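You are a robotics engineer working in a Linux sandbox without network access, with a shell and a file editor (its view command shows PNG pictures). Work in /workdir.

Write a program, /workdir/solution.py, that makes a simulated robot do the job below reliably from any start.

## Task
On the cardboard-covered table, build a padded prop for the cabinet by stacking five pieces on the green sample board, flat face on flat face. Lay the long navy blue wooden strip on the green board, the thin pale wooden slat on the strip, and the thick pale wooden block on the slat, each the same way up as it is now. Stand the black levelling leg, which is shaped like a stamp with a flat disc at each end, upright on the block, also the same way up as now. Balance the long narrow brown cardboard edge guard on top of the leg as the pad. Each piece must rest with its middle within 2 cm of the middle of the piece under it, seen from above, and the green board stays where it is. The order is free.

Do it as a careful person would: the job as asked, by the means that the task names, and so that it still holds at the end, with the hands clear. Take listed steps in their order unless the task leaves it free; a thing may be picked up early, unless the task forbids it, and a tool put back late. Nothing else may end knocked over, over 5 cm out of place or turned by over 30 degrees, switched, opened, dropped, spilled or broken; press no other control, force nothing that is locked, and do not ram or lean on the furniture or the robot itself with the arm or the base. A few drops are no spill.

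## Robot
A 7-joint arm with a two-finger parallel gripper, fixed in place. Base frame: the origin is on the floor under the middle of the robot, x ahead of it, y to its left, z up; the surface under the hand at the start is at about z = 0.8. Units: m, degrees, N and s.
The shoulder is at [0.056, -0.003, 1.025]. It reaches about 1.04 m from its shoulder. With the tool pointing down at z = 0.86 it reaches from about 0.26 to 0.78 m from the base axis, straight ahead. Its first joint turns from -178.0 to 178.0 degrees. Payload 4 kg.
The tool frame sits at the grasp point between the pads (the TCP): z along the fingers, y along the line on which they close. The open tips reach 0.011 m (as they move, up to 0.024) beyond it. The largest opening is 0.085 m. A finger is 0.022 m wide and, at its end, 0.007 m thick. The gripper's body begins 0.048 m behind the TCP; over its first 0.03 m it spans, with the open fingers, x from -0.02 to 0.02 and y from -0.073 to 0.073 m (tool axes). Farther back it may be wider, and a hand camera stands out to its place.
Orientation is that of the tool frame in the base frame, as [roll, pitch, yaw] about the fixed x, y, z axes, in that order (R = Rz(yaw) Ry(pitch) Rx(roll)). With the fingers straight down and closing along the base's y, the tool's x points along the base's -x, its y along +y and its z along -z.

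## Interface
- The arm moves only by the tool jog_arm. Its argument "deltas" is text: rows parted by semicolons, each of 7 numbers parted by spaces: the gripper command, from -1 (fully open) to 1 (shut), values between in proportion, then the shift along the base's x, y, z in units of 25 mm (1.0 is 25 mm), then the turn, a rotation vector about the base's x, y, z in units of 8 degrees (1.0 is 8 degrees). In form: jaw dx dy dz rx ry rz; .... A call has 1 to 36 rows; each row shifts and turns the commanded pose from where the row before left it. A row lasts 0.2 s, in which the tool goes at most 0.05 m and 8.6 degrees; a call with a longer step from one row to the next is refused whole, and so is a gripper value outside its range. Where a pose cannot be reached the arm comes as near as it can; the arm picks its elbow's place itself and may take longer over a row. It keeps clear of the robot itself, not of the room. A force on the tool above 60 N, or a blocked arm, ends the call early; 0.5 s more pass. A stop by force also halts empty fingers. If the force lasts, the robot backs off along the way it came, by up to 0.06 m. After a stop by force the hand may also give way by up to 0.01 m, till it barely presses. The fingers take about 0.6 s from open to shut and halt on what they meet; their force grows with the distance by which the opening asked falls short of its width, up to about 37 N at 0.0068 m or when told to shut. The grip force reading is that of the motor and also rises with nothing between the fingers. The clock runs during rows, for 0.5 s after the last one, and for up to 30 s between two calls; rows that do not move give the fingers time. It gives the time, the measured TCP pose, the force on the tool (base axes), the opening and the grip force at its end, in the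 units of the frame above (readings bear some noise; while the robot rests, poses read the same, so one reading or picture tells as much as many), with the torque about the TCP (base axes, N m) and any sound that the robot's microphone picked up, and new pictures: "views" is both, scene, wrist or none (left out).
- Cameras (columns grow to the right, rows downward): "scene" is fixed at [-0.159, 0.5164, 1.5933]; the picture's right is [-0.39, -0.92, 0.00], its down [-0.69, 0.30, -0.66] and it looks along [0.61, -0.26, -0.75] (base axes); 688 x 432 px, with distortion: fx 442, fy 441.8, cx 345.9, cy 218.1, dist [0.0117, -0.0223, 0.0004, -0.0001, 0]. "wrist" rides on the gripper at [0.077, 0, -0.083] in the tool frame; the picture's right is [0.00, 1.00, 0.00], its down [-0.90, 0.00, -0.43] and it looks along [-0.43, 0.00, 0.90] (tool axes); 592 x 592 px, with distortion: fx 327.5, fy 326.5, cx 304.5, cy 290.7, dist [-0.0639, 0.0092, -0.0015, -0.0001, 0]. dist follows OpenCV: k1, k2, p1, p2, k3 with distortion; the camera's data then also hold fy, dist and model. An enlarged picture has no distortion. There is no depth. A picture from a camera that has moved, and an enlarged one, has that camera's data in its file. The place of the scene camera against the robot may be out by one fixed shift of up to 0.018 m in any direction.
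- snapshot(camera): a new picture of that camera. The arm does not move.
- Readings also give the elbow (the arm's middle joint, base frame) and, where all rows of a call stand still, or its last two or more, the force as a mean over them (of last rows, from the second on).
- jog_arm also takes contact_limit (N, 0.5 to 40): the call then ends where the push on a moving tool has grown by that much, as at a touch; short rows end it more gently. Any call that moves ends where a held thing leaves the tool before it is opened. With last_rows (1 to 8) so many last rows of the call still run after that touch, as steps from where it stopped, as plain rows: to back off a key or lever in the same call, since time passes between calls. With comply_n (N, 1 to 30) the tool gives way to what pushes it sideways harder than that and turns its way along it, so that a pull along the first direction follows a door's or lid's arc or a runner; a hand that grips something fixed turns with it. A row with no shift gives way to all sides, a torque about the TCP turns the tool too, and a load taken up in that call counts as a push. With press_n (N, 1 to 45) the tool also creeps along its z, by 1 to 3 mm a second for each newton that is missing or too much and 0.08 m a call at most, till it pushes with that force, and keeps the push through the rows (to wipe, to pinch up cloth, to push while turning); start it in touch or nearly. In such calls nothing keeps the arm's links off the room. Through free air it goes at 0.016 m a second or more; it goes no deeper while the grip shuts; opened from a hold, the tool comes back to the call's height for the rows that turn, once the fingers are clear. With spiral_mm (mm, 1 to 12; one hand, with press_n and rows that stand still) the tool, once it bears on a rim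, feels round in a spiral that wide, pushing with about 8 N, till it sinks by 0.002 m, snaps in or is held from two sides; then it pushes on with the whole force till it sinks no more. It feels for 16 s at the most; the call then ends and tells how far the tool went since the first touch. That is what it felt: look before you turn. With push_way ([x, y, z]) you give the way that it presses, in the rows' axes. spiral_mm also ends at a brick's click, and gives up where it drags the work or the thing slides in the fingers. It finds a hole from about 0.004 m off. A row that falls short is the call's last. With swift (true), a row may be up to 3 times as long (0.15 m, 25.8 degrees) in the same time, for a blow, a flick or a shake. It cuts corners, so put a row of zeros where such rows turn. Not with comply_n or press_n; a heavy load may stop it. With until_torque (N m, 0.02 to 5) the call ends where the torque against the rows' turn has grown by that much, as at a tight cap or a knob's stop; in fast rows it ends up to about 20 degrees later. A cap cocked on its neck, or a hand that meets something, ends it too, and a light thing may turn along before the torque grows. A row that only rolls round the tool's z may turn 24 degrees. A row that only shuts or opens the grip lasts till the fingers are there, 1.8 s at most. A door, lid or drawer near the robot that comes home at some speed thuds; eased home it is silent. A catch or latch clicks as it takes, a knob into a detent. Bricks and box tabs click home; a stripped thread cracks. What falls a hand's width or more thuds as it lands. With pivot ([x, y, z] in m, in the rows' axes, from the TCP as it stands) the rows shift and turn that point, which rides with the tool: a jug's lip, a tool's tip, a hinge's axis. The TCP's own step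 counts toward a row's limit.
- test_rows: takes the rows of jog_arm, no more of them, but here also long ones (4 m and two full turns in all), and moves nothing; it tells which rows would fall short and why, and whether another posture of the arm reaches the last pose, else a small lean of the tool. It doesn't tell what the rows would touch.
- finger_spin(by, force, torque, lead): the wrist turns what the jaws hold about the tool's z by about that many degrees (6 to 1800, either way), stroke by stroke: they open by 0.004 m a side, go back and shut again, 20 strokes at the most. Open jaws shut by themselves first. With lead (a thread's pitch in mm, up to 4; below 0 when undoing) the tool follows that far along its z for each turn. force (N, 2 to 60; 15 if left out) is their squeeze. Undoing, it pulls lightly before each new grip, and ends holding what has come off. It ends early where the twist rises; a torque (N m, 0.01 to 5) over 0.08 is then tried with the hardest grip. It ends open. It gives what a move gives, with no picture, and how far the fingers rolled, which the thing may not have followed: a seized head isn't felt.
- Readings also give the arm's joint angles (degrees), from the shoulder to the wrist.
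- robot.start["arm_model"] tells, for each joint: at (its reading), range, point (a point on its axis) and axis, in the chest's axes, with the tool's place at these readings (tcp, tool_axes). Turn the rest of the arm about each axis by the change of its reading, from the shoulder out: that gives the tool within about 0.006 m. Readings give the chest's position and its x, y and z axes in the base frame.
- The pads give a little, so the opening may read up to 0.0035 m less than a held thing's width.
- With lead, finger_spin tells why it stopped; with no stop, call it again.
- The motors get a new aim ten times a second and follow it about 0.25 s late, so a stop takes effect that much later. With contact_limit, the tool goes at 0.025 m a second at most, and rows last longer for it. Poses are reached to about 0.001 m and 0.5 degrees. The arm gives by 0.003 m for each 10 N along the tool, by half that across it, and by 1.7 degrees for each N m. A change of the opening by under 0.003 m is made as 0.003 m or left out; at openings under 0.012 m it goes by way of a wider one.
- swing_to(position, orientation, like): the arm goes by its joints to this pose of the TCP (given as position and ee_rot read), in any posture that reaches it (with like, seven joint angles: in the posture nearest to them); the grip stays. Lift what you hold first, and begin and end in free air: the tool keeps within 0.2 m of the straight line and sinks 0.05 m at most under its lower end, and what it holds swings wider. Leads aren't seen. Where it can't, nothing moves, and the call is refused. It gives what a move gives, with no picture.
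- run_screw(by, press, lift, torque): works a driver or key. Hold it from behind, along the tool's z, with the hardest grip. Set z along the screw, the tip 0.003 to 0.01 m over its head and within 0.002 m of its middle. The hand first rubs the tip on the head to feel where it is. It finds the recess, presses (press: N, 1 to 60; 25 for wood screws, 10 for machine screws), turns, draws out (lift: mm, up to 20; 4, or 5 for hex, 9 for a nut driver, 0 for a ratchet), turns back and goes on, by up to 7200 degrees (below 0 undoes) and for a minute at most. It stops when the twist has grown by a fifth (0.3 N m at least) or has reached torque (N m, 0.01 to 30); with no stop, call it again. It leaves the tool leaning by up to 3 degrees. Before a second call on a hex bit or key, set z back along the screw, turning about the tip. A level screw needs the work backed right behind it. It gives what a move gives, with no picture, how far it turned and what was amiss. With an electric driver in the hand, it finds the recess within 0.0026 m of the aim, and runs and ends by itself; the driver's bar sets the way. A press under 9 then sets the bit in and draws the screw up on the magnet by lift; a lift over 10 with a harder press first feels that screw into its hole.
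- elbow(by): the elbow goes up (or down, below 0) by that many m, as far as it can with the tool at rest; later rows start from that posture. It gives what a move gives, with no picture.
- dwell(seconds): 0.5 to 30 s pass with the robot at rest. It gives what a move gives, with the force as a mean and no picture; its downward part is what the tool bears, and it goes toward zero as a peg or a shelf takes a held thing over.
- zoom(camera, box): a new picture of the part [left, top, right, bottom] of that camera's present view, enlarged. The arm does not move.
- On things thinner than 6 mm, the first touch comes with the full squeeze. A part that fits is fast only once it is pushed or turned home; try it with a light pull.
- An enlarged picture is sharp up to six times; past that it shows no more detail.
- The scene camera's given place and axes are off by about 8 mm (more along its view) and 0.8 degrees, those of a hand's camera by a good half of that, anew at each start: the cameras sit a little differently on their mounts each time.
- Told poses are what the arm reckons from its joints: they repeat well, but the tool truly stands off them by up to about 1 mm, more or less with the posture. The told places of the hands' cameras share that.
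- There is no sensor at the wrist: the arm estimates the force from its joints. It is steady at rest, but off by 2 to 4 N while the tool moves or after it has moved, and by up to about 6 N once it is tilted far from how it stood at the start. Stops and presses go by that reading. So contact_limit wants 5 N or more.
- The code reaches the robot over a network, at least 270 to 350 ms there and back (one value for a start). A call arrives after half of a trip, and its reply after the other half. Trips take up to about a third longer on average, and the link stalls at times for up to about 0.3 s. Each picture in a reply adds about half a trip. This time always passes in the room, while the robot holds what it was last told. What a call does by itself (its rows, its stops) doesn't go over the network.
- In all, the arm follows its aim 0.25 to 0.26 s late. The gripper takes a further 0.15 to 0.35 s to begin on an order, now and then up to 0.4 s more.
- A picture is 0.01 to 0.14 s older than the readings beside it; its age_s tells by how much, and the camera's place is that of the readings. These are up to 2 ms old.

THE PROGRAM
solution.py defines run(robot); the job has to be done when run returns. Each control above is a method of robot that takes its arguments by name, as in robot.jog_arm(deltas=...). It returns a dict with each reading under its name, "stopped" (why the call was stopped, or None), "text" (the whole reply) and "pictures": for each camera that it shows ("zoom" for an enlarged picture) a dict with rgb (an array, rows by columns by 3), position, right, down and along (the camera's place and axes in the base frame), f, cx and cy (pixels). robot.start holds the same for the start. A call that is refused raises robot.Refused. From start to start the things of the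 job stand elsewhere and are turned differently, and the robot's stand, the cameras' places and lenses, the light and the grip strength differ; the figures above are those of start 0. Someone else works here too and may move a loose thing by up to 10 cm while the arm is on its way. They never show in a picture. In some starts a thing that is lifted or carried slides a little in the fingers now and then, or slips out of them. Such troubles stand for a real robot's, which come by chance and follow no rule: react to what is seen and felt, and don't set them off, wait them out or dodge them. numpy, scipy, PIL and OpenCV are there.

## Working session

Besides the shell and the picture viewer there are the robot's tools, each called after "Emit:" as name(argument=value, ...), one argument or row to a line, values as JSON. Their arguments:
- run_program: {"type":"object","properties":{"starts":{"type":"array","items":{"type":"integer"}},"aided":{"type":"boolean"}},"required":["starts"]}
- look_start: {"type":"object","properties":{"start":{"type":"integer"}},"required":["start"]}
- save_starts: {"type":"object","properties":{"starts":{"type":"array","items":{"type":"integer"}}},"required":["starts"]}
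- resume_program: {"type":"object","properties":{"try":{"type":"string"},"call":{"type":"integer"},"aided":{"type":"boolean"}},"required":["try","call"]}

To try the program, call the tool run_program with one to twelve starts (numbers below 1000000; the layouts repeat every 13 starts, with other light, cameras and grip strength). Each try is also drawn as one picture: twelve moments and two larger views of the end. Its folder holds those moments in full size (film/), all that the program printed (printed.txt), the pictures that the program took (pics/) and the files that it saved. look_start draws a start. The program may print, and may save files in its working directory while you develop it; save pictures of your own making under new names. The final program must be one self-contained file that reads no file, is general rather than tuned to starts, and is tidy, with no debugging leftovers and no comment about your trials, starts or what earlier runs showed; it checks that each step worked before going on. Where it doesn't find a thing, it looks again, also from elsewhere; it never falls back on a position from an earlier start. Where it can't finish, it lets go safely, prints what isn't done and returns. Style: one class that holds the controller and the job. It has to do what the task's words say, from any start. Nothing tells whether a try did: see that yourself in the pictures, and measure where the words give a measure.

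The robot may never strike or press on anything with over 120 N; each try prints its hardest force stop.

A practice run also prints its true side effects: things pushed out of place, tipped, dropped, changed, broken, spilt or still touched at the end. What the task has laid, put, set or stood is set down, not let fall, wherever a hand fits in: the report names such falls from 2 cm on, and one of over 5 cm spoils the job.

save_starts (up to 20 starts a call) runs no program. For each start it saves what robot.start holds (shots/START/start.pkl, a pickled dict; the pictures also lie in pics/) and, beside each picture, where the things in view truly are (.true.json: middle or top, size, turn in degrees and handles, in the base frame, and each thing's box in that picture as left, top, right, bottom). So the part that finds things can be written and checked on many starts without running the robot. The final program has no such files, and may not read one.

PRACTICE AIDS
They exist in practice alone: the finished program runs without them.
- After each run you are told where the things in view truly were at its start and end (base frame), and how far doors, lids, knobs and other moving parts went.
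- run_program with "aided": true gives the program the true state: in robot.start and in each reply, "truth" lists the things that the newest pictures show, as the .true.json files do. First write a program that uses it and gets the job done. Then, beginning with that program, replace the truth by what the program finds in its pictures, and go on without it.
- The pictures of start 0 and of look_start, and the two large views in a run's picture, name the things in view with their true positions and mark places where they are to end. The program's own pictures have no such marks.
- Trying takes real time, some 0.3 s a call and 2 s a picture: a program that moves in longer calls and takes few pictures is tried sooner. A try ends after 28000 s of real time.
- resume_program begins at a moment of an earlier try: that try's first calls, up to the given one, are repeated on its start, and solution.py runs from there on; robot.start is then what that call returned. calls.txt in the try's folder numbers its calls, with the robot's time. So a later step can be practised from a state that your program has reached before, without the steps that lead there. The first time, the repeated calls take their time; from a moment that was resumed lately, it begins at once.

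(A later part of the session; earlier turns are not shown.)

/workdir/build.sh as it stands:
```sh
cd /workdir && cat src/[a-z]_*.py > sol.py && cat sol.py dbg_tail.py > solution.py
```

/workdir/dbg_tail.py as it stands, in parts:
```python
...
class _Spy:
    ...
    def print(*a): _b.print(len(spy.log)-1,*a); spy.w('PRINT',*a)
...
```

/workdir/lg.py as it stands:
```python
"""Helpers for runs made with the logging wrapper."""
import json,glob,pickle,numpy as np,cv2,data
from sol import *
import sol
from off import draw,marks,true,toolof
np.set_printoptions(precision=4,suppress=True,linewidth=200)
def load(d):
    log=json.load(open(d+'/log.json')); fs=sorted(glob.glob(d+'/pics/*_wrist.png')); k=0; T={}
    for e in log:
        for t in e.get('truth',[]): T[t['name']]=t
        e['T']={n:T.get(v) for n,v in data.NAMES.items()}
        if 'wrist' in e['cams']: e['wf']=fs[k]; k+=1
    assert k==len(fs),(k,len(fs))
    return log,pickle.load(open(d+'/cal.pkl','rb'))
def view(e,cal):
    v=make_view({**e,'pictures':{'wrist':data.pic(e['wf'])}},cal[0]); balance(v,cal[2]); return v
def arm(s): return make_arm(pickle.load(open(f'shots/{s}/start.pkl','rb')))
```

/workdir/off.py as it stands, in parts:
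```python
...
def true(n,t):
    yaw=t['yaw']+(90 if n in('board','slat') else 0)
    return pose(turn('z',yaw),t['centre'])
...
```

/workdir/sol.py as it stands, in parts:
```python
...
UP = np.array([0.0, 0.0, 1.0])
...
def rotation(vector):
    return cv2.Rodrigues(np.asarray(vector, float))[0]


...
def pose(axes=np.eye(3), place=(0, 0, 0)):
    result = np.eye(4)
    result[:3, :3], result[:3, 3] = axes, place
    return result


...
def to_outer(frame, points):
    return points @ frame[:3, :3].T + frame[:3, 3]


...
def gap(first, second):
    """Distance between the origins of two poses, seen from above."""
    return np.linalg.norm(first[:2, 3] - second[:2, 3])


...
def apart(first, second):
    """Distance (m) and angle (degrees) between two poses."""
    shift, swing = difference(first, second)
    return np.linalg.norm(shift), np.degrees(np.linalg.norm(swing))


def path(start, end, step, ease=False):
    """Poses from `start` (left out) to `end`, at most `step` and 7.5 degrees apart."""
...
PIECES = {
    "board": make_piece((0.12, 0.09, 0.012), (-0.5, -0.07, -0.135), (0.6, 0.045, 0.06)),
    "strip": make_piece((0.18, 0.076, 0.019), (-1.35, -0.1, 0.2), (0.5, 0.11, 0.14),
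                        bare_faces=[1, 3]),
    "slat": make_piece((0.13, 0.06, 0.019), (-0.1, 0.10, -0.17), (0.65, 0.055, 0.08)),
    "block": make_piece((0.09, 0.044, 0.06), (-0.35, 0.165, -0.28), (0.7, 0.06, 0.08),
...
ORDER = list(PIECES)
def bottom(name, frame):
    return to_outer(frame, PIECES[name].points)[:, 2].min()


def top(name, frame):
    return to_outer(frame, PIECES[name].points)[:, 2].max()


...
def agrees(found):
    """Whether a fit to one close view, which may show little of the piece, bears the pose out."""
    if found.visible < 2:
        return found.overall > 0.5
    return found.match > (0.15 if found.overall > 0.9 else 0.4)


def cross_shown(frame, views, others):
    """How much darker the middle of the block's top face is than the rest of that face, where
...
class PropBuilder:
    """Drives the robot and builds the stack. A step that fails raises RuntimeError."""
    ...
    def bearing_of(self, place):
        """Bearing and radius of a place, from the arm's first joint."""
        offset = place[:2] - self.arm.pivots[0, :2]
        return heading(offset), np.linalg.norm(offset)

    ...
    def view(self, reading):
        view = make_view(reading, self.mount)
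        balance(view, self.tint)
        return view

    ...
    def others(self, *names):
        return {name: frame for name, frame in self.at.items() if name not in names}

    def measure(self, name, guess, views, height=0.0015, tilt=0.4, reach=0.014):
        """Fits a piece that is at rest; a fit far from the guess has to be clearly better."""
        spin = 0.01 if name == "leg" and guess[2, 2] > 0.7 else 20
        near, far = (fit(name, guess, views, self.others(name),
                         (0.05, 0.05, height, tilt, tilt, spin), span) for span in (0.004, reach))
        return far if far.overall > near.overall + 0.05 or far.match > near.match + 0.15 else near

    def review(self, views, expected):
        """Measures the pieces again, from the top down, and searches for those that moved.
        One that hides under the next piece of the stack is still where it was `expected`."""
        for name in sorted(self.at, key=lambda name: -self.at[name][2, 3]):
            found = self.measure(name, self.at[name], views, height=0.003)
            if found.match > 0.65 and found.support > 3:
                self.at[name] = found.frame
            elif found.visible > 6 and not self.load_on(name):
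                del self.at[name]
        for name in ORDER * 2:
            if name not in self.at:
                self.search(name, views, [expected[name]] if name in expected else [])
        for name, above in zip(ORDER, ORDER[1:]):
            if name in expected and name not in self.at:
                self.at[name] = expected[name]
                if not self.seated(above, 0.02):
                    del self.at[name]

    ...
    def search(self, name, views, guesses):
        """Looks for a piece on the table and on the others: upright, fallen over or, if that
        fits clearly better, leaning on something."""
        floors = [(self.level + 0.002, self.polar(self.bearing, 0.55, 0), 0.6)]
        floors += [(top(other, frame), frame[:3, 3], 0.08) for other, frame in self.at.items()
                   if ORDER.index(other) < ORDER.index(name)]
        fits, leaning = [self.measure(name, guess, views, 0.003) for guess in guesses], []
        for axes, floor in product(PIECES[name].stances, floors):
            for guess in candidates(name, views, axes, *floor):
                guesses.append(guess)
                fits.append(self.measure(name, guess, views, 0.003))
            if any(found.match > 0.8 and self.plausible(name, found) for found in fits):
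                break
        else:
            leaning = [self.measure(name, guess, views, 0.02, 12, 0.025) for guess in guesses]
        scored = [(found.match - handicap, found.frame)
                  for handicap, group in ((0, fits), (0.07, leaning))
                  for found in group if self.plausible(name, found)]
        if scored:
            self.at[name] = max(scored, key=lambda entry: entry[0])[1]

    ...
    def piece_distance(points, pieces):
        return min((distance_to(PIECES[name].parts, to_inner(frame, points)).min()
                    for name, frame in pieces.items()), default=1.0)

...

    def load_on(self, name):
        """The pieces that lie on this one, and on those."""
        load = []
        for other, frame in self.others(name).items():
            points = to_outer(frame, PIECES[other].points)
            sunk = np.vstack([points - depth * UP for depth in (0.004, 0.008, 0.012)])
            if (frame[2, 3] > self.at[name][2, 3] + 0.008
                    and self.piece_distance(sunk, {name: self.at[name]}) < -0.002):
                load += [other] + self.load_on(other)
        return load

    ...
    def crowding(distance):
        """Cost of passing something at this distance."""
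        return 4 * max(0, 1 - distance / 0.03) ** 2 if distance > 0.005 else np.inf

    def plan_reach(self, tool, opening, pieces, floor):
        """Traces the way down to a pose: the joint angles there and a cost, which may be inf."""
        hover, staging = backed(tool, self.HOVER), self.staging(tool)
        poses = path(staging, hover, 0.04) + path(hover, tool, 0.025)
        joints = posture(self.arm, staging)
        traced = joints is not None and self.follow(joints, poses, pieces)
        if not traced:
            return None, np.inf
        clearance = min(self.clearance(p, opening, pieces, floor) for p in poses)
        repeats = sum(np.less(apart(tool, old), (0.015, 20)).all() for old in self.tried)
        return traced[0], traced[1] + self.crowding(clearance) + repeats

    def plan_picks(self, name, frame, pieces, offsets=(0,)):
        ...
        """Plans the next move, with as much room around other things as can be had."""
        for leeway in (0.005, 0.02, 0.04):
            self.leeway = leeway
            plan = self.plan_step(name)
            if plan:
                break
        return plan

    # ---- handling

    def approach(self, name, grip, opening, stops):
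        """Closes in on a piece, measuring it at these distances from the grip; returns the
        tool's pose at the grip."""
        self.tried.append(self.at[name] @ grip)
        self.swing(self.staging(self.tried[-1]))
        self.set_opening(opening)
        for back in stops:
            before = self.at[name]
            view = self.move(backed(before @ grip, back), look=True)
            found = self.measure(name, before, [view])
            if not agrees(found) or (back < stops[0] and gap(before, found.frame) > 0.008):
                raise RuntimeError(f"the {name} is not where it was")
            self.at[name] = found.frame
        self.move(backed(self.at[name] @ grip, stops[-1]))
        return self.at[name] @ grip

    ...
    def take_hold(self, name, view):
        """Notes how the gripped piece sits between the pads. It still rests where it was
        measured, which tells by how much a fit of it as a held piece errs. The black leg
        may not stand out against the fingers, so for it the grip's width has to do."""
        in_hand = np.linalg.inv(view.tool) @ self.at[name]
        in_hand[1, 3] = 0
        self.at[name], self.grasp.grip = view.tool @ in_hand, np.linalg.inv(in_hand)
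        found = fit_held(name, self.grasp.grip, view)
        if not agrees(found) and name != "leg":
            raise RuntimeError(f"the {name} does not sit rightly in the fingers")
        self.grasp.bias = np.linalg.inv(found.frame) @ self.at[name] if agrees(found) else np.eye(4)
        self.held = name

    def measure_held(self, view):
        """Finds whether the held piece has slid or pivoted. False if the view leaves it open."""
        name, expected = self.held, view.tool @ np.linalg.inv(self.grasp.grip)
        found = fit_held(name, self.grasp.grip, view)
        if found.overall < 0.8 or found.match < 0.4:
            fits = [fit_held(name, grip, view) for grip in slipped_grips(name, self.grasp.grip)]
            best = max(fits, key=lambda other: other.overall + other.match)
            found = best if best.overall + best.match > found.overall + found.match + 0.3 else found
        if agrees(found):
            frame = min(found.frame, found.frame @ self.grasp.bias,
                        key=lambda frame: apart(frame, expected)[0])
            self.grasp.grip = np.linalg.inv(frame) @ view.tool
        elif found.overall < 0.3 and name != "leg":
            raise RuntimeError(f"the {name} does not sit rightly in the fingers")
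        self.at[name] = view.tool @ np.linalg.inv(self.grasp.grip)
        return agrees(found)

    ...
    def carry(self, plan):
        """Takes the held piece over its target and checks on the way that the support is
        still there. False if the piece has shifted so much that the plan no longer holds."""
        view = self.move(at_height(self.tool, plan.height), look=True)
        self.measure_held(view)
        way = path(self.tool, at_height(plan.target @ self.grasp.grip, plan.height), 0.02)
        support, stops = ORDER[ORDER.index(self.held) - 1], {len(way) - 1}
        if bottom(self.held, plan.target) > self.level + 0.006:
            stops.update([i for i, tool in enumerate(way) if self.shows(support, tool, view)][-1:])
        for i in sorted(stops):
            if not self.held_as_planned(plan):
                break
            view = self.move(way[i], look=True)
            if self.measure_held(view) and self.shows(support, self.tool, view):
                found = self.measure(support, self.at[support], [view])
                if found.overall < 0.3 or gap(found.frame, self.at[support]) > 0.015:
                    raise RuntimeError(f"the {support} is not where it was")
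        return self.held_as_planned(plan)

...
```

View /workdir/v/t20.png

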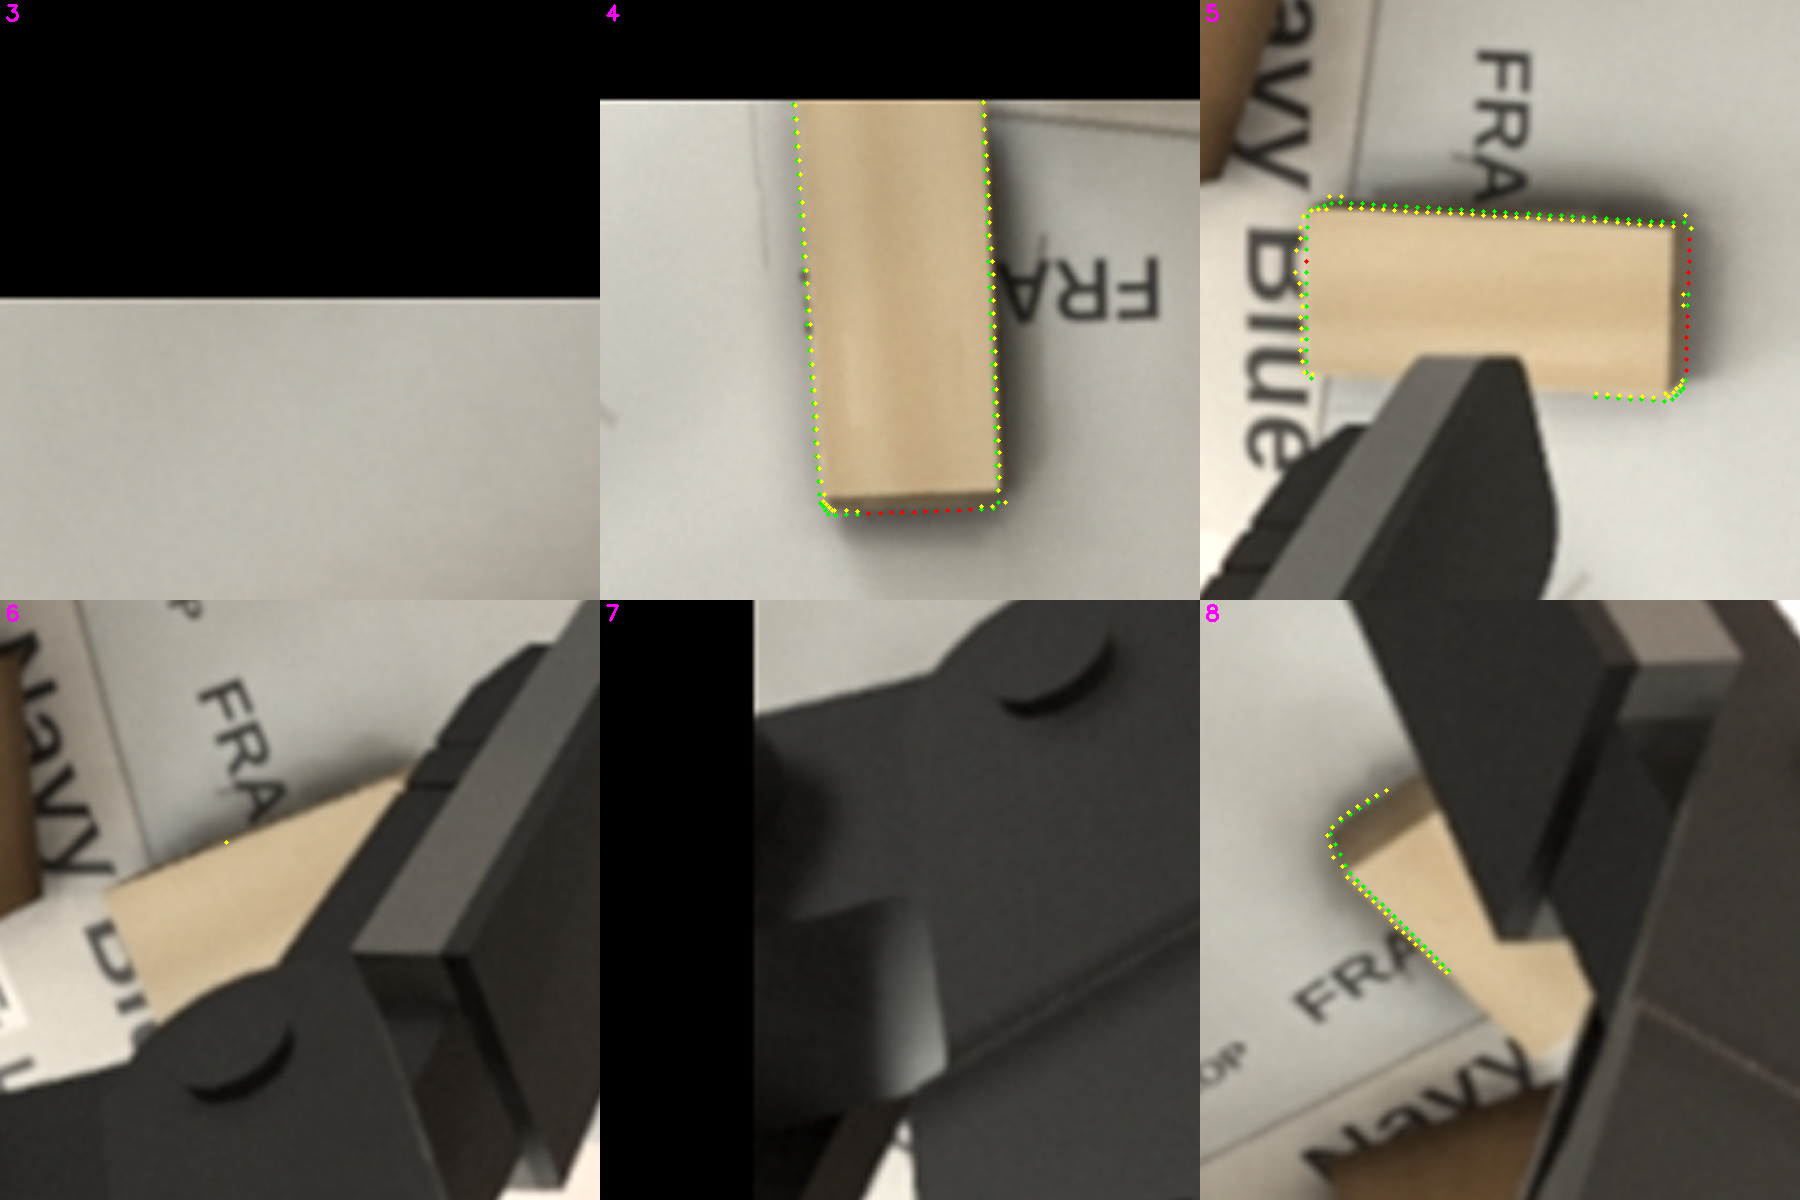

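```bash
cd /workdir && cat > ed.py <<'EOF'
def sub(path, old, new):
    s = open(path).read()
    assert s.count(old) == 1, (path, old, s.count(old))
    open(path, "w").write(s.replace(old, new))
a,b,c,d,e,f=("src/"+x+".py" for x in "a_geom b_view c_fit d_room e_arm f_job".split())
EOF
python3 - <<'EOF'
from ed import *
sub(f, '''    def review(self, views, expected):
''', '''    def measure_leaning(self, name, guess, views):
        """Fits a piece that may be tilted. A slight tilt with nothing to lean on stems from an
        edge that is lost in shadow, and is taken out again."""
        found = self.measure(name, guess, views, 0.02, 12, 0.025)
        tilt = np.cross(found.frame[:3, :3] @ guess[2, :3], UP)
        props = {other: frame for other, frame in self.others(name).items()
                 if top(other, frame) > bottom(name, guess) + 0.005}
        if np.linalg.norm(tilt) < 0.2 and not self.bears_on(name, found.frame, props):
            level = pose(rotation(tilt) @ found.frame[:3, :3], found.frame[:3, 3])
            found.frame = self.measure(name, level, views, 0.003).frame
        return found

    def review(self, views, expected):
''')
sub(f, '''            leaning = [self.measure(name, guess, views, 0.02, 12, 0.025) for guess in guesses]
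''', '''            leaning = [self.measure_leaning(name, guess, views) for guess in guesses]
''')
sub(f, '''    def load_on(self, name):
        """The pieces that lie on this one, and on those."""
        load = []
        for other, frame in self.others(name).items():
            points = to_outer(frame, PIECES[other].points)
            sunk = np.vstack([points - depth * UP for depth in (0.004, 0.008, 0.012)])
            if (frame[2, 3] > self.at[name][2, 3] + 0.008
                    and self.piece_distance(sunk, {name: self.at[name]}) < -0.002):
''', '''    def bears_on(self, name, frame, pieces):
        """Whether a piece at this pose lies on any of these."""
        points = to_outer(frame, PIECES[name].points)
        sunk = np.vstack([points - depth * UP for depth in (0.004, 0.008, 0.012)])
        return self.piece_distance(sunk, pieces) < -0.002

    def load_on(self, name):
        """The pieces that lie on this one, and on those."""
        load = []
        for other, frame in self.others(name).items():
            if (frame[2, 3] > self.at[name][2, 3] + 0.008
                    and self.bears_on(other, frame, {name: self.at[name]})):
''')
sub(f, '''        repeats = sum(np.less(apart(tool, old), (0.015, 20)).all() for old in self.tried)
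        return traced[0], traced[1] + self.crowding(clearance) + repeats
''', '''        return traced[0], traced[1] + self.crowding(clearance) + self.tries_at(tool)

    def tries_at(self, tool):
        return sum(np.less(apart(tool, old), (0.015, 20)).all() for old in self.tried)
''')
sub(f, '''    # ---- handling

''', '''    # ---- handling

    def doubt(self, trouble):
        """Breaks off a step that a close view does not bear out. Glare may spoil that view each
        time, so the third try at a spot that wider looks keep confirming goes on by touch."""
        if self.tries_at(self.tried[-1]) < 3:
            raise RuntimeError(trouble)

''')
sub(f, '''            if not agrees(found) or (back < stops[0] and gap(before, found.frame) > 0.008):
                raise RuntimeError(f"the {name} is not where it was")
            self.at[name] = found.frame
''', '''            if agrees(found) and (back == stops[0] or gap(before, found.frame) < 0.008):
                self.at[name] = found.frame
            else:
                self.doubt(f"the {name} is not where it was")
''')
sub(f, '''        if not agrees(found) and name != "leg":
            raise RuntimeError(f"the {name} does not sit rightly in the fingers")
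''', '''        if not agrees(found) and name != "leg":
            self.doubt(f"the {name} does not sit rightly in the fingers")
''')
sub(f, '''        elif found.overall < 0.3 and name != "leg":
            raise RuntimeError(f"the {name} does not sit rightly in the fingers")
''', '''        elif found.overall < 0.3 and name != "leg":
            self.doubt(f"the {name} does not sit rightly in the fingers")
''')
sub(f, '''                    raise RuntimeError(f"the {support} is not where it was")
''', '''                    self.doubt(f"the {support} is not where it was")
''')
EOF
sh build.sh; awk 'length>100{print FILENAME":"FNR": "length}' sol.py
cat > t23.py <<'EOF'
"""Replays the survey of logged runs with the present code; cross darkness in all views."""
from lg import *
import sys,os
from multiprocessing import Pool
class R:
    class Refused(Exception): pass
def one(d):
    cv2.setNumThreads(1)
    L,cal=load(d); r=R(); r.start=pickle.load(open('shots/0/start.pkl','rb')); j=PropBuilder(r)
    j.mount,j.level,j.tint=cal[:3]
    ks=[]
    for e in L:
        if e['tag'].startswith('pick'): break
        if e['tag']=='survey/sweep/tour' and 'wf' in e: ks.append(e['n'])
    j.bearing=j.bearing_of(np.mean([t['centre'] for t in L[ks[-1]]['T'].values()],0))[0]
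    out=[]
    for i in range(0,len(ks),6):
        j.at={}; j.review([view(L[k],cal) for k in ks[i:i+6]],{})
        T=L[ks[-1]]['T']
        for n in ORDER:
            if n not in j.at: out.append(f'{i}:{n} missing'); continue
            err=np.abs(j.at[n][:3,3]-T[n]['centre']).max()*1000; tilt=np.degrees(np.arccos(min(1,j.at[n][2,2])))
            if err>3.2 or tilt>1: out.append(f'{i}:{n} err {err:.1f} tilt {tilt:.1f}')
    cs=[]
    for e in L:
        t=e['T']['block']
        if 'wf' in e and e['tag'] in('move','take_stock/tour') and t and t['tilt']<2 and e['T']['leg']:
            oth={m:true(m,x) for m,x in e['T'].items() if x and m!='block'}
            if gap(oth['leg'],true('block',t))<0.05: continue
            c=cross_shown(true('block',t),[view(e,cal)],oth)
            if np.isfinite(c): cs.append((round(float(c),2),e['n'],e['tag']))
    return d,out,min(cs,default=None)
if __name__=='__main__':
    ds=[d for a in sys.argv[1:] for d in sorted(glob.glob(a)) if os.path.exists(d+'/log.json')]
    with Pool(2) as p:
        for x in p.imap(one,ds): print(*x,flush=True)
EOF
OMP_NUM_THREADS=1 timeout 560 python3 t23.py runs/020_start112 'runs/012_*' 'runs/011_*'
```

```text
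runs/020_start112 [] (0.38, 106, 'take_stock/tour')
runs/012_start20 [] (0.7, 56, 'move')
runs/012_start25 [] (0.69, 49, 'move')
runs/012_start26 [] (0.66, 57, 'move')
runs/012_start27 [] (0.61, 56, 'move')
runs/012_start28 [] (0.56, 27, 'move')
runs/012_start29 [] (0.62, 63, 'move')
runs/012_start30 [] (0.51, 20, 'move')
runs/012_start31 [] (0.61, 56, 'move')
runs/012_start32 ['0:slat err 3.4 tilt 0.1'] (0.61, 27, 'move')
runs/012_start33 [] (0.65, 49, 'move')
runs/012_start34 [] (0.62, 55, 'move')
runs/012_start35 [] (0.72, 49, 'move')
runs/011_start14 [] (0.44, 59, 'take_stock/tour')
runs/011_start15 [] (0.64, 20, 'move')
runs/011_start16 [] (0.61, 63, 'move')
runs/011_start17 [] (0.51, 48, 'move')
runs/011_start18 [] (0.7, 50, 'move')
runs/011_start19 [] (0.55, 70, 'move')
runs/011_start20 [] (0.73, 56, 'move')
runs/011_start21 [] (0.61, 49, 'move')
runs/011_start22 [] (0.59, 57, 'move')
runs/011_start23 [] (0.59, 42, 'move')
runs/011_start24 [] (0.66, 21, 'move')
runs/011_start5 [] (0.68, 57, 'move')
```

Emit:
run_program(
  starts=[112,116,117,118,119,120,121,122,123,124,125,126],
  aided=true,
)

```text
start 112: the program ran to its end; ended at 283 s after 96 calls; force stops 0; side effects: none; picture: runs/021_start112/film.png
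truly, at the start (base frame, m): filler offcut middle [0.619, 0.336, 0.809], turned -45.0 degrees; sage finish sample middle [0.327, 0.296, 0.806], turned -47.0 degrees; face frame rail middle [0.194, 0.527, 0.809], turned 45.0 degrees; corner block middle [0.453, 0.173, 0.83], turned -45.0 degrees; levelling leg middle [0.586, 0.603, 0.855], turned 167.0 degrees; cardboard edge guard middle [0.399, 0.506, 0.813], turned -77.0 degrees; small hardware box middle [0.16, 0.724, 0.849], turned -63.0 degrees
truly, at the end (base frame, m): filler offcut middle [0.327, 0.295, 0.821], turned 42.0 degrees; sage finish sample middle [0.327, 0.296, 0.806], turned -47.0 degrees; face frame rail middle [0.327, 0.295, 0.84], turned 133.0 degrees; corner block middle [0.328, 0.295, 0.88], turned 43.0 degrees; levelling leg middle [0.329, 0.296, 0.961], turned -119.0 degrees; cardboard edge guard middle [0.327, 0.298, 1.025], turned -78.0 degrees
truly, parts that move: impact driver trigger slides from 0 (shut) to 8 (open) mm: -0 at the start, -0 to -0 on the way, -0 at the end; impact driver direction switch slides from 0 (shut) to 8 (open) mm: 0 at the start, 0 to 0 on the way, 0 at the end; near hanging rail screw slides from 0 (shut) to 8 (open) mm: 0 at the start, 0 to 0 on the way, 0 at the end
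96 The prop is built.
calls 97 real 622 gaps [1, 0, 2, 2, 2]

start 116: the program ran to its end; ended at 254 s after 94 calls; force stops 0; side effects: none; picture: runs/021_start116/film.png
truly, at the start (base frame, m): filler offcut middle [0.563, 0.269, 0.809], turned -45.0 degrees; sage finish sample middle [0.304, 0.259, 0.806], turned 10.0 degrees; face frame rail middle [0.194, 0.456, 0.809], turned 45.0 degrees; corner block middle [0.457, 0.224, 0.83], turned -45.0 degrees; levelling leg middle [0.537, 0.555, 0.855], turned 162.0 degrees; cardboard edge guard middle [0.399, 0.435, 0.813], turned -77.0 degrees
truly, at the end (base frame, m): filler offcut middle [0.304, 0.259, 0.821], turned -80.0 degrees; sage finish sample middle [0.304, 0.259, 0.806], turned 10.0 degrees; face frame rail middle [0.303, 0.259, 0.84], turned 10.0 degrees; corner block middle [0.302, 0.259, 0.88], turned -80.0 degrees; levelling leg middle [0.302, 0.258, 0.961], turned -125.0 degrees; cardboard edge guard middle [0.301, 0.259, 1.025], turned -79.0 degrees
truly, parts that move: impact driver trigger slides from 0 (shut) to 8 (open) mm: -0 at the start, -0 to -0 on the way, -0 at the end; impact driver direction switch slides from 0 (shut) to 8 (open) mm: 0 at the start, 0 to 0 on the way, 0 at the end
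56 Looking again: the leg is not where it was.
94 The prop is built.
calls 95 real 554 gaps [1, 2, 2, 1, 1]

start 117: the program ran to its end; ended at 282 s after 93 calls; force stops 0; side effects: none; picture: runs/021_start117/film.png
truly, at the start (base frame, m): filler offcut middle [0.561, 0.241, 0.809], turned -45.0 degrees; sage finish sample middle [0.397, 0.166, 0.806], turned 38.0 degrees; face frame rail middle [0.194, 0.456, 0.809], turned 45.0 degrees; corner block middle [0.537, 0.113, 0.83], turned -45.0 degrees; levelling leg middle [0.593, 0.54, 0.855], turned -126.0 degrees; cardboard edge guard middle [0.399, 0.435, 0.813], turned -77.0 degrees; small hardware box middle [0.16, 0.653, 0.849], turned -63.0 degrees; small hardware box middle [0.33, 0.703, 0.847], turned -23.0 degrees
truly, at the end (base frame, m): filler offcut middle [0.397, 0.165, 0.821], turned -52.0 degrees; sage finish sample middle [0.397, 0.166, 0.806], turned 38.0 degrees; face frame rail middle [0.397, 0.165, 0.84], turned 37.0 degrees; corner block middle [0.397, 0.166, 0.88], turned -53.0 degrees; levelling leg middle [0.397, 0.165, 0.961], turned -60.0 degrees; cardboard edge guard middle [0.397, 0.165, 1.025], turned -83.0 degrees
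truly, parts that move: impact driver trigger slides from 0 (shut) to 8 (open) mm: -0 at the start, -0 to -0 on the way, -0 at the end; impact driver direction switch slides from 0 (shut) to 8 (open) mm: 0 at the start, 0 to 0 on the way, 0 at the end; compact drill direction switch slides from 0 (shut) to 8 (open) mm: 0 at the start, 0 to 0 on the way, 0 at the end; compact drill trigger slides from 0 (shut) to 8 (open) mm: -0 at the start, -0 to -0 on the way, -0 at the end; near hanging rail screw slides from 0 (shut) to 8 (open) mm: 0 at the start, 0 to 0 on the way, 0 at the end
93 The prop is built.
calls 94 real 602 gaps [0, 1, 0, 1, 1]

start 118: the program ran to its end; ended at 238 s after 86 calls; force stops 0; side effects: none; picture: runs/021_start118/film.png
truly, at the start (base frame, m): filler offcut middle [0.63, 0.299, 0.809], turned -45.0 degrees; sage finish sample middle [0.344, 0.287, 0.806], turned -154.0 degrees; face frame rail middle [0.23, 0.492, 0.809], turned 45.0 degrees; corner block middle [0.57, 0.181, 0.83], turned -45.0 degrees; levelling leg middle [0.53, 0.666, 0.855], turned -33.0 degrees; cardboard edge guard middle [0.435, 0.47, 0.813], turned -77.0 degrees
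truly, at the end (base frame, m): filler offcut middle [0.344, 0.286, 0.821], turned -64.0 degrees; sage finish sample middle [0.344, 0.287, 0.806], turned -154.0 degrees; face frame rail middle [0.343, 0.285, 0.84], turned 26.0 degrees; corner block middle [0.342, 0.284, 0.88], turned -63.0 degrees; levelling leg middle [0.341, 0.284, 0.961], turned 20.0 degrees; cardboard edge guard middle [0.341, 0.285, 1.025], turned -79.0 degrees
86 The prop is built.
calls 87 real 535 gaps [1, 0, 2, 2, 1]

start 119: the program ran to its end; ended at 345 s after 117 calls; force stops 0; side effects: none; picture: runs/021_start119/film.png
truly, at the start (base frame, m): filler offcut middle [0.633, 0.258, 0.809], turned -45.0 degrees; sage finish sample middle [0.472, 0.086, 0.806], turned -38.0 degrees; face frame rail middle [0.23, 0.421, 0.809], turned 45.0 degrees; corner block middle [0.613, 0.155, 0.83], turned -45.0 degrees; levelling leg middle [0.604, 0.499, 0.855], turned 137.0 degrees; cardboard edge guard middle [0.435, 0.4, 0.813], turned -77.0 degrees
truly, at the end (base frame, m): filler offcut middle [0.473, 0.086, 0.821], turned -128.0 degrees; sage finish sample middle [0.472, 0.086, 0.806], turned -38.0 degrees; face frame rail middle [0.475, 0.086, 0.84], turned -38.0 degrees; corner block middle [0.475, 0.084, 0.88], turned -128.0 degrees; levelling leg middle [0.474, 0.082, 0.961], turned 135.0 degrees; cardboard edge guard middle [0.476, 0.084, 1.025], turned -84.0 degrees
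truly, parts that move: near hanging rail screw slides from 0 (shut) to 8 (open) mm: 0 at the start, 0 to 0 on the way, 0 at the end; impact driver trigger slides from 0 (shut) to 8 (open) mm: -0 at the start, -0 to -0 on the way, -0 at the end; impact driver direction switch slides from 0 (shut) to 8 (open) mm: 0 at the start, 0 to 0 on the way, 0 at the end; compact drill direction switch slides from 0 (shut) to 8 (open) mm: 0 at the start, 0 to 0 on the way, 0 at the end; compact drill trigger slides from 0 (shut) to 8 (open) mm: -0 at the start, -0 to -0 on the way, -0 at the end
14 park block
79 Looking again: the leg is not where it was.
117 The prop is built.
calls 118 real 740 gaps [2, 2, 3, 1, 2]

start 120: the program ran to its end; ended at 345 s after 123 calls; force stops 0; side effects: none; picture: runs/021_start120/film.png
truly, at the start (base frame, m): filler offcut middle [0.574, 0.362, 0.809], turned -45.0 degrees; sage finish sample middle [0.436, 0.254, 0.806], turned 127.0 degrees; face frame rail middle [0.194, 0.527, 0.809], turned 45.0 degrees; corner block middle [0.537, 0.184, 0.83], turned -45.0 degrees; levelling leg middle [0.496, 0.662, 0.855], turned 155.0 degrees; cardboard edge guard middle [0.399, 0.506, 0.813], turned -77.0 degrees; compact drill direction switch middle [0.492, -0.181, 0.951], slid to 0.0 (shut 0.0, open 0.008); compact drill middle [0.463, -0.216, 0.93], turned -135.0 degrees; compact drill trigger middle [0.478, -0.201, 0.94], slid to -0.0 (shut 0.0, open 0.008)
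truly, at the end (base frame, m): filler offcut middle [0.438, 0.256, 0.821], turned 37.0 degrees; sage finish sample middle [0.436, 0.254, 0.806], turned 127.0 degrees; face frame rail middle [0.437, 0.257, 0.84], turned 127.0 degrees; corner block middle [0.437, 0.257, 0.88], turned -144.0 degrees; levelling leg middle [0.438, 0.258, 0.961], turned -95.0 degrees; cardboard edge guard middle [0.44, 0.257, 1.025], turned -84.0 degrees
truly, parts that move: compact drill direction switch slides from 0 (shut) to 8 (open) mm: 0 at the start, 0 to 0 on the way, 0 at the end; compact drill trigger slides from 0 (shut) to 8 (open) mm: -0 at the start, -0 to -0 on the way, -0 at the end; near hanging rail screw slides from 0 (shut) to 8 (open) mm: 0 at the start, 0 to 0 on the way, 0 at the end; impact driver trigger slides from 0 (shut) to 8 (open) mm: -0 at the start, -0 to -0 on the way, -0 at the end; impact driver direction switch slides from 0 (shut) to 8 (open) mm: 0 at the start, 0 to 0 on the way, 0 at the end
7 park block
84 Looking again: the leg does not lie as it was put.
123 The prop is built.
calls 124 real 748 gaps [3, 1, 0, 2, 1]

start 121: the program ran to its end; ended at 243 s after 84 calls; force stops 0; side effects: none; picture: runs/021_start121/film.png
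truly, at the start (base frame, m): filler offcut middle [0.614, 0.272, 0.809], turned -45.0 degrees; sage finish sample middle [0.34, 0.213, 0.806], turned 128.0 degrees; face frame rail middle [0.194, 0.456, 0.809], turned 45.0 degrees; corner block middle [0.496, 0.261, 0.83], turned -45.0 degrees; levelling leg middle [0.588, 0.514, 0.855], turned 42.0 degrees; cardboard edge guard middle [0.4, 0.435, 0.813], turned -77.0 degrees; compact drill direction switch middle [0.492, -0.252, 0.951], slid to 0.0 (shut 0.0, open 0.008); compact drill middle [0.462, -0.287, 0.93], turned -135.0 degrees; compact drill trigger middle [0.478, -0.272, 0.94], slid to -0.0 (shut 0.0, open 0.008); battery pack middle [0.495, -0.255, 0.822], turned -135.0 degrees; impact driver trigger middle [0.714, 0.021, 0.832], slid to -0.0 (shut 0.0, open 0.008); impact driver direction switch middle [0.719, -0.005, 0.835], slid to 0.0 (shut 0.0, open 0.008)
truly, at the end (base frame, m): filler offcut middle [0.341, 0.214, 0.821], turned 38.0 degrees; sage finish sample middle [0.34, 0.213, 0.806], turned 128.0 degrees; face frame rail middle [0.341, 0.215, 0.84], turned 128.0 degrees; corner block middle [0.341, 0.214, 0.88], turned 37.0 degrees; levelling leg middle [0.341, 0.213, 0.961], turned 144.0 degrees; cardboard edge guard middle [0.34, 0.213, 1.025], turned -82.0 degrees
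truly, parts that move: compact drill direction switch slides from 0 (shut) to 8 (open) mm: 0 at the start, 0 to 0 on the way, 0 at the end; compact drill trigger slides from 0 (shut) to 8 (open) mm: -0 at the start, -0 to -0 on the way, -0 at the end; impact driver trigger slides from 0 (shut) to 8 (open) mm: -0 at the start, -0 to -0 on the way, -0 at the end; impact driver direction switch slides from 0 (shut) to 8 (open) mm: 0 at the start, 0 to 0 on the way, 0 at the end; near hanging rail screw slides from 0 (shut) to 8 (open) mm: 0 at the start, 0 to 0 on the way, 0 at the end
84 The prop is built.
calls 85 real 540 gaps [2, 0, 1, 1, 1]

start 122: the program ran to its end; ended at 279 s after 97 calls; force stops 0; side effects: none; picture: runs/021_start122/film.png
truly, at the start (base frame, m): filler offcut middle [0.629, 0.335, 0.809], turned -45.0 degrees; sage finish sample middle [0.326, 0.302, 0.806], turned 25.0 degrees; face frame rail middle [0.23, 0.492, 0.809], turned 45.0 degrees; corner block middle [0.527, 0.123, 0.83], turned -45.0 degrees; levelling leg middle [0.593, 0.574, 0.855], turned 151.0 degrees; cardboard edge guard middle [0.435, 0.47, 0.813], turned -77.0 degrees
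truly, at the end (base frame, m): filler offcut middle [0.326, 0.302, 0.821], turned -66.0 degrees; sage finish sample middle [0.326, 0.302, 0.806], turned 25.0 degrees; face frame rail middle [0.326, 0.303, 0.84], turned 24.0 degrees; corner block middle [0.326, 0.302, 0.88], turned -66.0 degrees; levelling leg middle [0.325, 0.303, 0.961], turned -140.0 degrees; cardboard edge guard middle [0.325, 0.303, 1.025], turned -82.0 degrees
truly, parts that move: impact driver trigger slides from 0 (shut) to 8 (open) mm: -0 at the start, -0 to -0 on the way, -0 at the end; impact driver direction switch slides from 0 (shut) to 8 (open) mm: 0 at the start, 0 to 0 on the way, 0 at the end
96 The prop is built.
calls 97 real 638 gaps [1, 2, 1, 1, 1]

start 123: the program ran to its end; ended at 289 s after 100 calls; force stops 0; side effects: none; picture: runs/021_start123/film.png
truly, at the start (base frame, m): filler offcut middle [0.76, 0.053, 0.809], turned -45.0 degrees; sage finish sample middle [0.571, -0.074, 0.806], turned -60.0 degrees; face frame rail middle [0.336, 0.244, 0.809], turned 45.0 degrees; corner block middle [0.7, -0.004, 0.83], turned -45.0 degrees; levelling leg middle [0.618, 0.4, 0.855], turned 179.0 degrees; cardboard edge guard middle [0.541, 0.223, 0.813], turned -77.0 degrees
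truly, at the end (base frame, m): filler offcut middle [0.571, -0.074, 0.821], turned 31.0 degrees; sage finish sample middle [0.571, -0.074, 0.806], turned -60.0 degrees; face frame rail middle [0.571, -0.073, 0.84], turned 120.0 degrees; corner block middle [0.572, -0.073, 0.88], turned 30.0 degrees; levelling leg middle [0.571, -0.074, 0.961], turned 163.0 degrees; cardboard edge guard middle [0.573, -0.074, 1.025], turned -75.0 degrees
truly, parts that move: near hanging rail screw slides from 0 (shut) to 8 (open) mm: 0 at the start, 0 to 0 on the way, 0 at the end; impact driver trigger slides from 0 (shut) to 8 (open) mm: -0 at the start, -0 to -0 on the way, -0 at the end; impact driver direction switch slides from 0 (shut) to 8 (open) mm: 0 at the start, 0 to 0 on the way, 0 at the end; compact drill direction switch slides from 0 (shut) to 8 (open) mm: 0 at the start, 0 to 0 on the way, 0 at the end; compact drill trigger slides from 0 (shut) to 8 (open) mm: -0 at the start, -0 to -0 on the way, -0 at the end
8 park block
100 The prop is built.
calls 101 real 642 gaps [2, 1, 1, 1, 2]

start 124: the program ran to its end; ended at 302 s after 94 calls; force stops 0; side effects: none; picture: runs/021_start124/film.png
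truly, at the start (base frame, m): filler offcut middle [0.588, 0.276, 0.809], turned -45.0 degrees; sage finish sample middle [0.312, 0.292, 0.806], turned 132.0 degrees; face frame rail middle [0.194, 0.456, 0.809], turned 45.0 degrees; corner block middle [0.538, 0.172, 0.83], turned -45.0 degrees; levelling leg middle [0.511, 0.593, 0.855], turned -19.0 degrees; cardboard edge guard middle [0.399, 0.435, 0.813], turned -77.0 degrees; compact drill direction switch middle [0.492, -0.252, 0.951], slid to 0.0 (shut 0.0, open 0.008); compact drill middle [0.463, -0.287, 0.93], turned -135.0 degrees; compact drill trigger middle [0.478, -0.271, 0.94], slid to -0.0 (shut 0.0, open 0.008); impact driver trigger middle [0.714, 0.022, 0.832], slid to -0.0 (shut 0.0, open 0.008); impact driver direction switch middle [0.719, -0.004, 0.835], slid to 0.0 (shut 0.0, open 0.008); impact driver middle [0.711, 0.045, 0.832], turned 125.0 degrees; battery pack middle [0.495, -0.254, 0.822], turned -135.0 degrees; battery pack middle [0.825, 0.07, 0.833], turned 125.0 degrees
truly, at the end (base frame, m): filler offcut middle [0.311, 0.291, 0.821], turned -93.0 degrees; sage finish sample middle [0.312, 0.292, 0.806], turned 132.0 degrees; face frame rail middle [0.311, 0.292, 0.84], turned -2.0 degrees; corner block middle [0.311, 0.291, 0.88], turned -92.0 degrees; levelling leg middle [0.311, 0.291, 0.961], turned 54.0 degrees; cardboard edge guard middle [0.312, 0.29, 1.025], turned -78.0 degrees
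truly, parts that move: compact drill direction switch slides from 0 (shut) to 8 (open) mm: 0 at the start, 0 to 0 on the way, 0 at the end; compact drill trigger slides from 0 (shut) to 8 (open) mm: -0 at the start, -0 to -0 on the way, -0 at the end; impact driver trigger slides from 0 (shut) to 8 (open) mm: -0 at the start, -0 to -0 on the way, -0 at the end; impact driver direction switch slides from 0 (shut) to 8 (open) mm: 0 at the start, 0 to 0 on the way, 0 at the end; near hanging rail screw slides from 0 (shut) to 8 (open) mm: 0 at the start, 0 to 0 on the way, 0 at the end
94 The prop is built.
calls 95 real 620 gaps [0, 1, 3, 2, 1]

start 125: the program ran to its end; ended at 251 s after 86 calls; force stops 0; side effects: none; picture: runs/021_start125/film.png
truly, at the start (base frame, m): filler offcut middle [0.619, 0.336, 0.809], turned -45.0 degrees; sage finish sample middle [0.327, 0.296, 0.806], turned -47.0 degrees; face frame rail middle [0.194, 0.527, 0.809], turned 45.0 degrees; corner block middle [0.453, 0.173, 0.83], turned -45.0 degrees; levelling leg middle [0.586, 0.603, 0.855], turned 167.0 degrees; cardboard edge guard middle [0.399, 0.506, 0.813], turned -77.0 degrees; small hardware box middle [0.16, 0.724, 0.849], turned -63.0 degrees
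truly, at the end (base frame, m): filler offcut middle [0.328, 0.296, 0.821], turned 43.0 degrees; sage finish sample middle [0.327, 0.296, 0.806], turned -47.0 degrees; face frame rail middle [0.33, 0.297, 0.84], turned 133.0 degrees; corner block middle [0.331, 0.298, 0.88], turned 43.0 degrees; levelling leg middle [0.331, 0.299, 0.961], turned -135.0 degrees; cardboard edge guard middle [0.33, 0.302, 1.025], turned -77.0 degrees
truly, parts that move: near hanging rail screw slides from 0 (shut) to 8 (open) mm: 0 at the start, 0 to 0 on the way, 0 at the end; compact drill direction switch slides from 0 (shut) to 8 (open) mm: 0 at the start, 0 to 0 on the way, 0 at the end
86 The prop is built.
calls 87 real 543 gaps [1, 2, 1, 2, 3]

start 126: the program ran to its end; ended at 232 s after 85 calls; force stops 0; side effects: none; picture: runs/021_start126/film.png
truly, at the start (base frame, m): filler offcut middle [0.619, 0.265, 0.809], turned -45.0 degrees; sage finish sample middle [0.359, 0.209, 0.806], turned 96.0 degrees; face frame rail middle [0.194, 0.456, 0.809], turned 45.0 degrees; corner block middle [0.486, 0.135, 0.83], turned -45.0 degrees; levelling leg middle [0.48, 0.616, 0.855], turned -164.0 degrees; cardboard edge guard middle [0.418, 0.393, 0.813], turned -77.0 degrees
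truly, at the end (base frame, m): filler offcut middle [0.359, 0.209, 0.821], turned -84.0 degrees; sage finish sample middle [0.359, 0.209, 0.806], turned 96.0 degrees; face frame rail middle [0.359, 0.209, 0.84], turned 6.0 degrees; corner block middle [0.358, 0.209, 0.88], turned -84.0 degrees; levelling leg middle [0.358, 0.209, 0.961], turned -144.0 degrees; cardboard edge guard middle [0.357, 0.211, 1.025], turned -70.0 degrees
truly, parts that move: near hanging rail screw slides from 0 (shut) to 8 (open) mm: 0 at the start, 0 to 0 on the way, 0 at the end; impact driver trigger slides from 0 (shut) to 8 (open) mm: -0 at the start, -0 to -0 on the way, -0 at the end; impact driver direction switch slides from 0 (shut) to 8 (open) mm: 0 at the start, 0 to 0 on the way, 0 at the end; compact drill direction switch slides from 0 (shut) to 8 (open) mm: 0 at the start, 0 to 0 on the way, 0 at the end; compact drill trigger slides from 0 (shut) to 8 (open) mm: -0 at the start, -0 to -0 on the way, -0 at the end
85 The prop is built.
calls 86 real 505 gaps [1, 1, 1, 1, 2]
```

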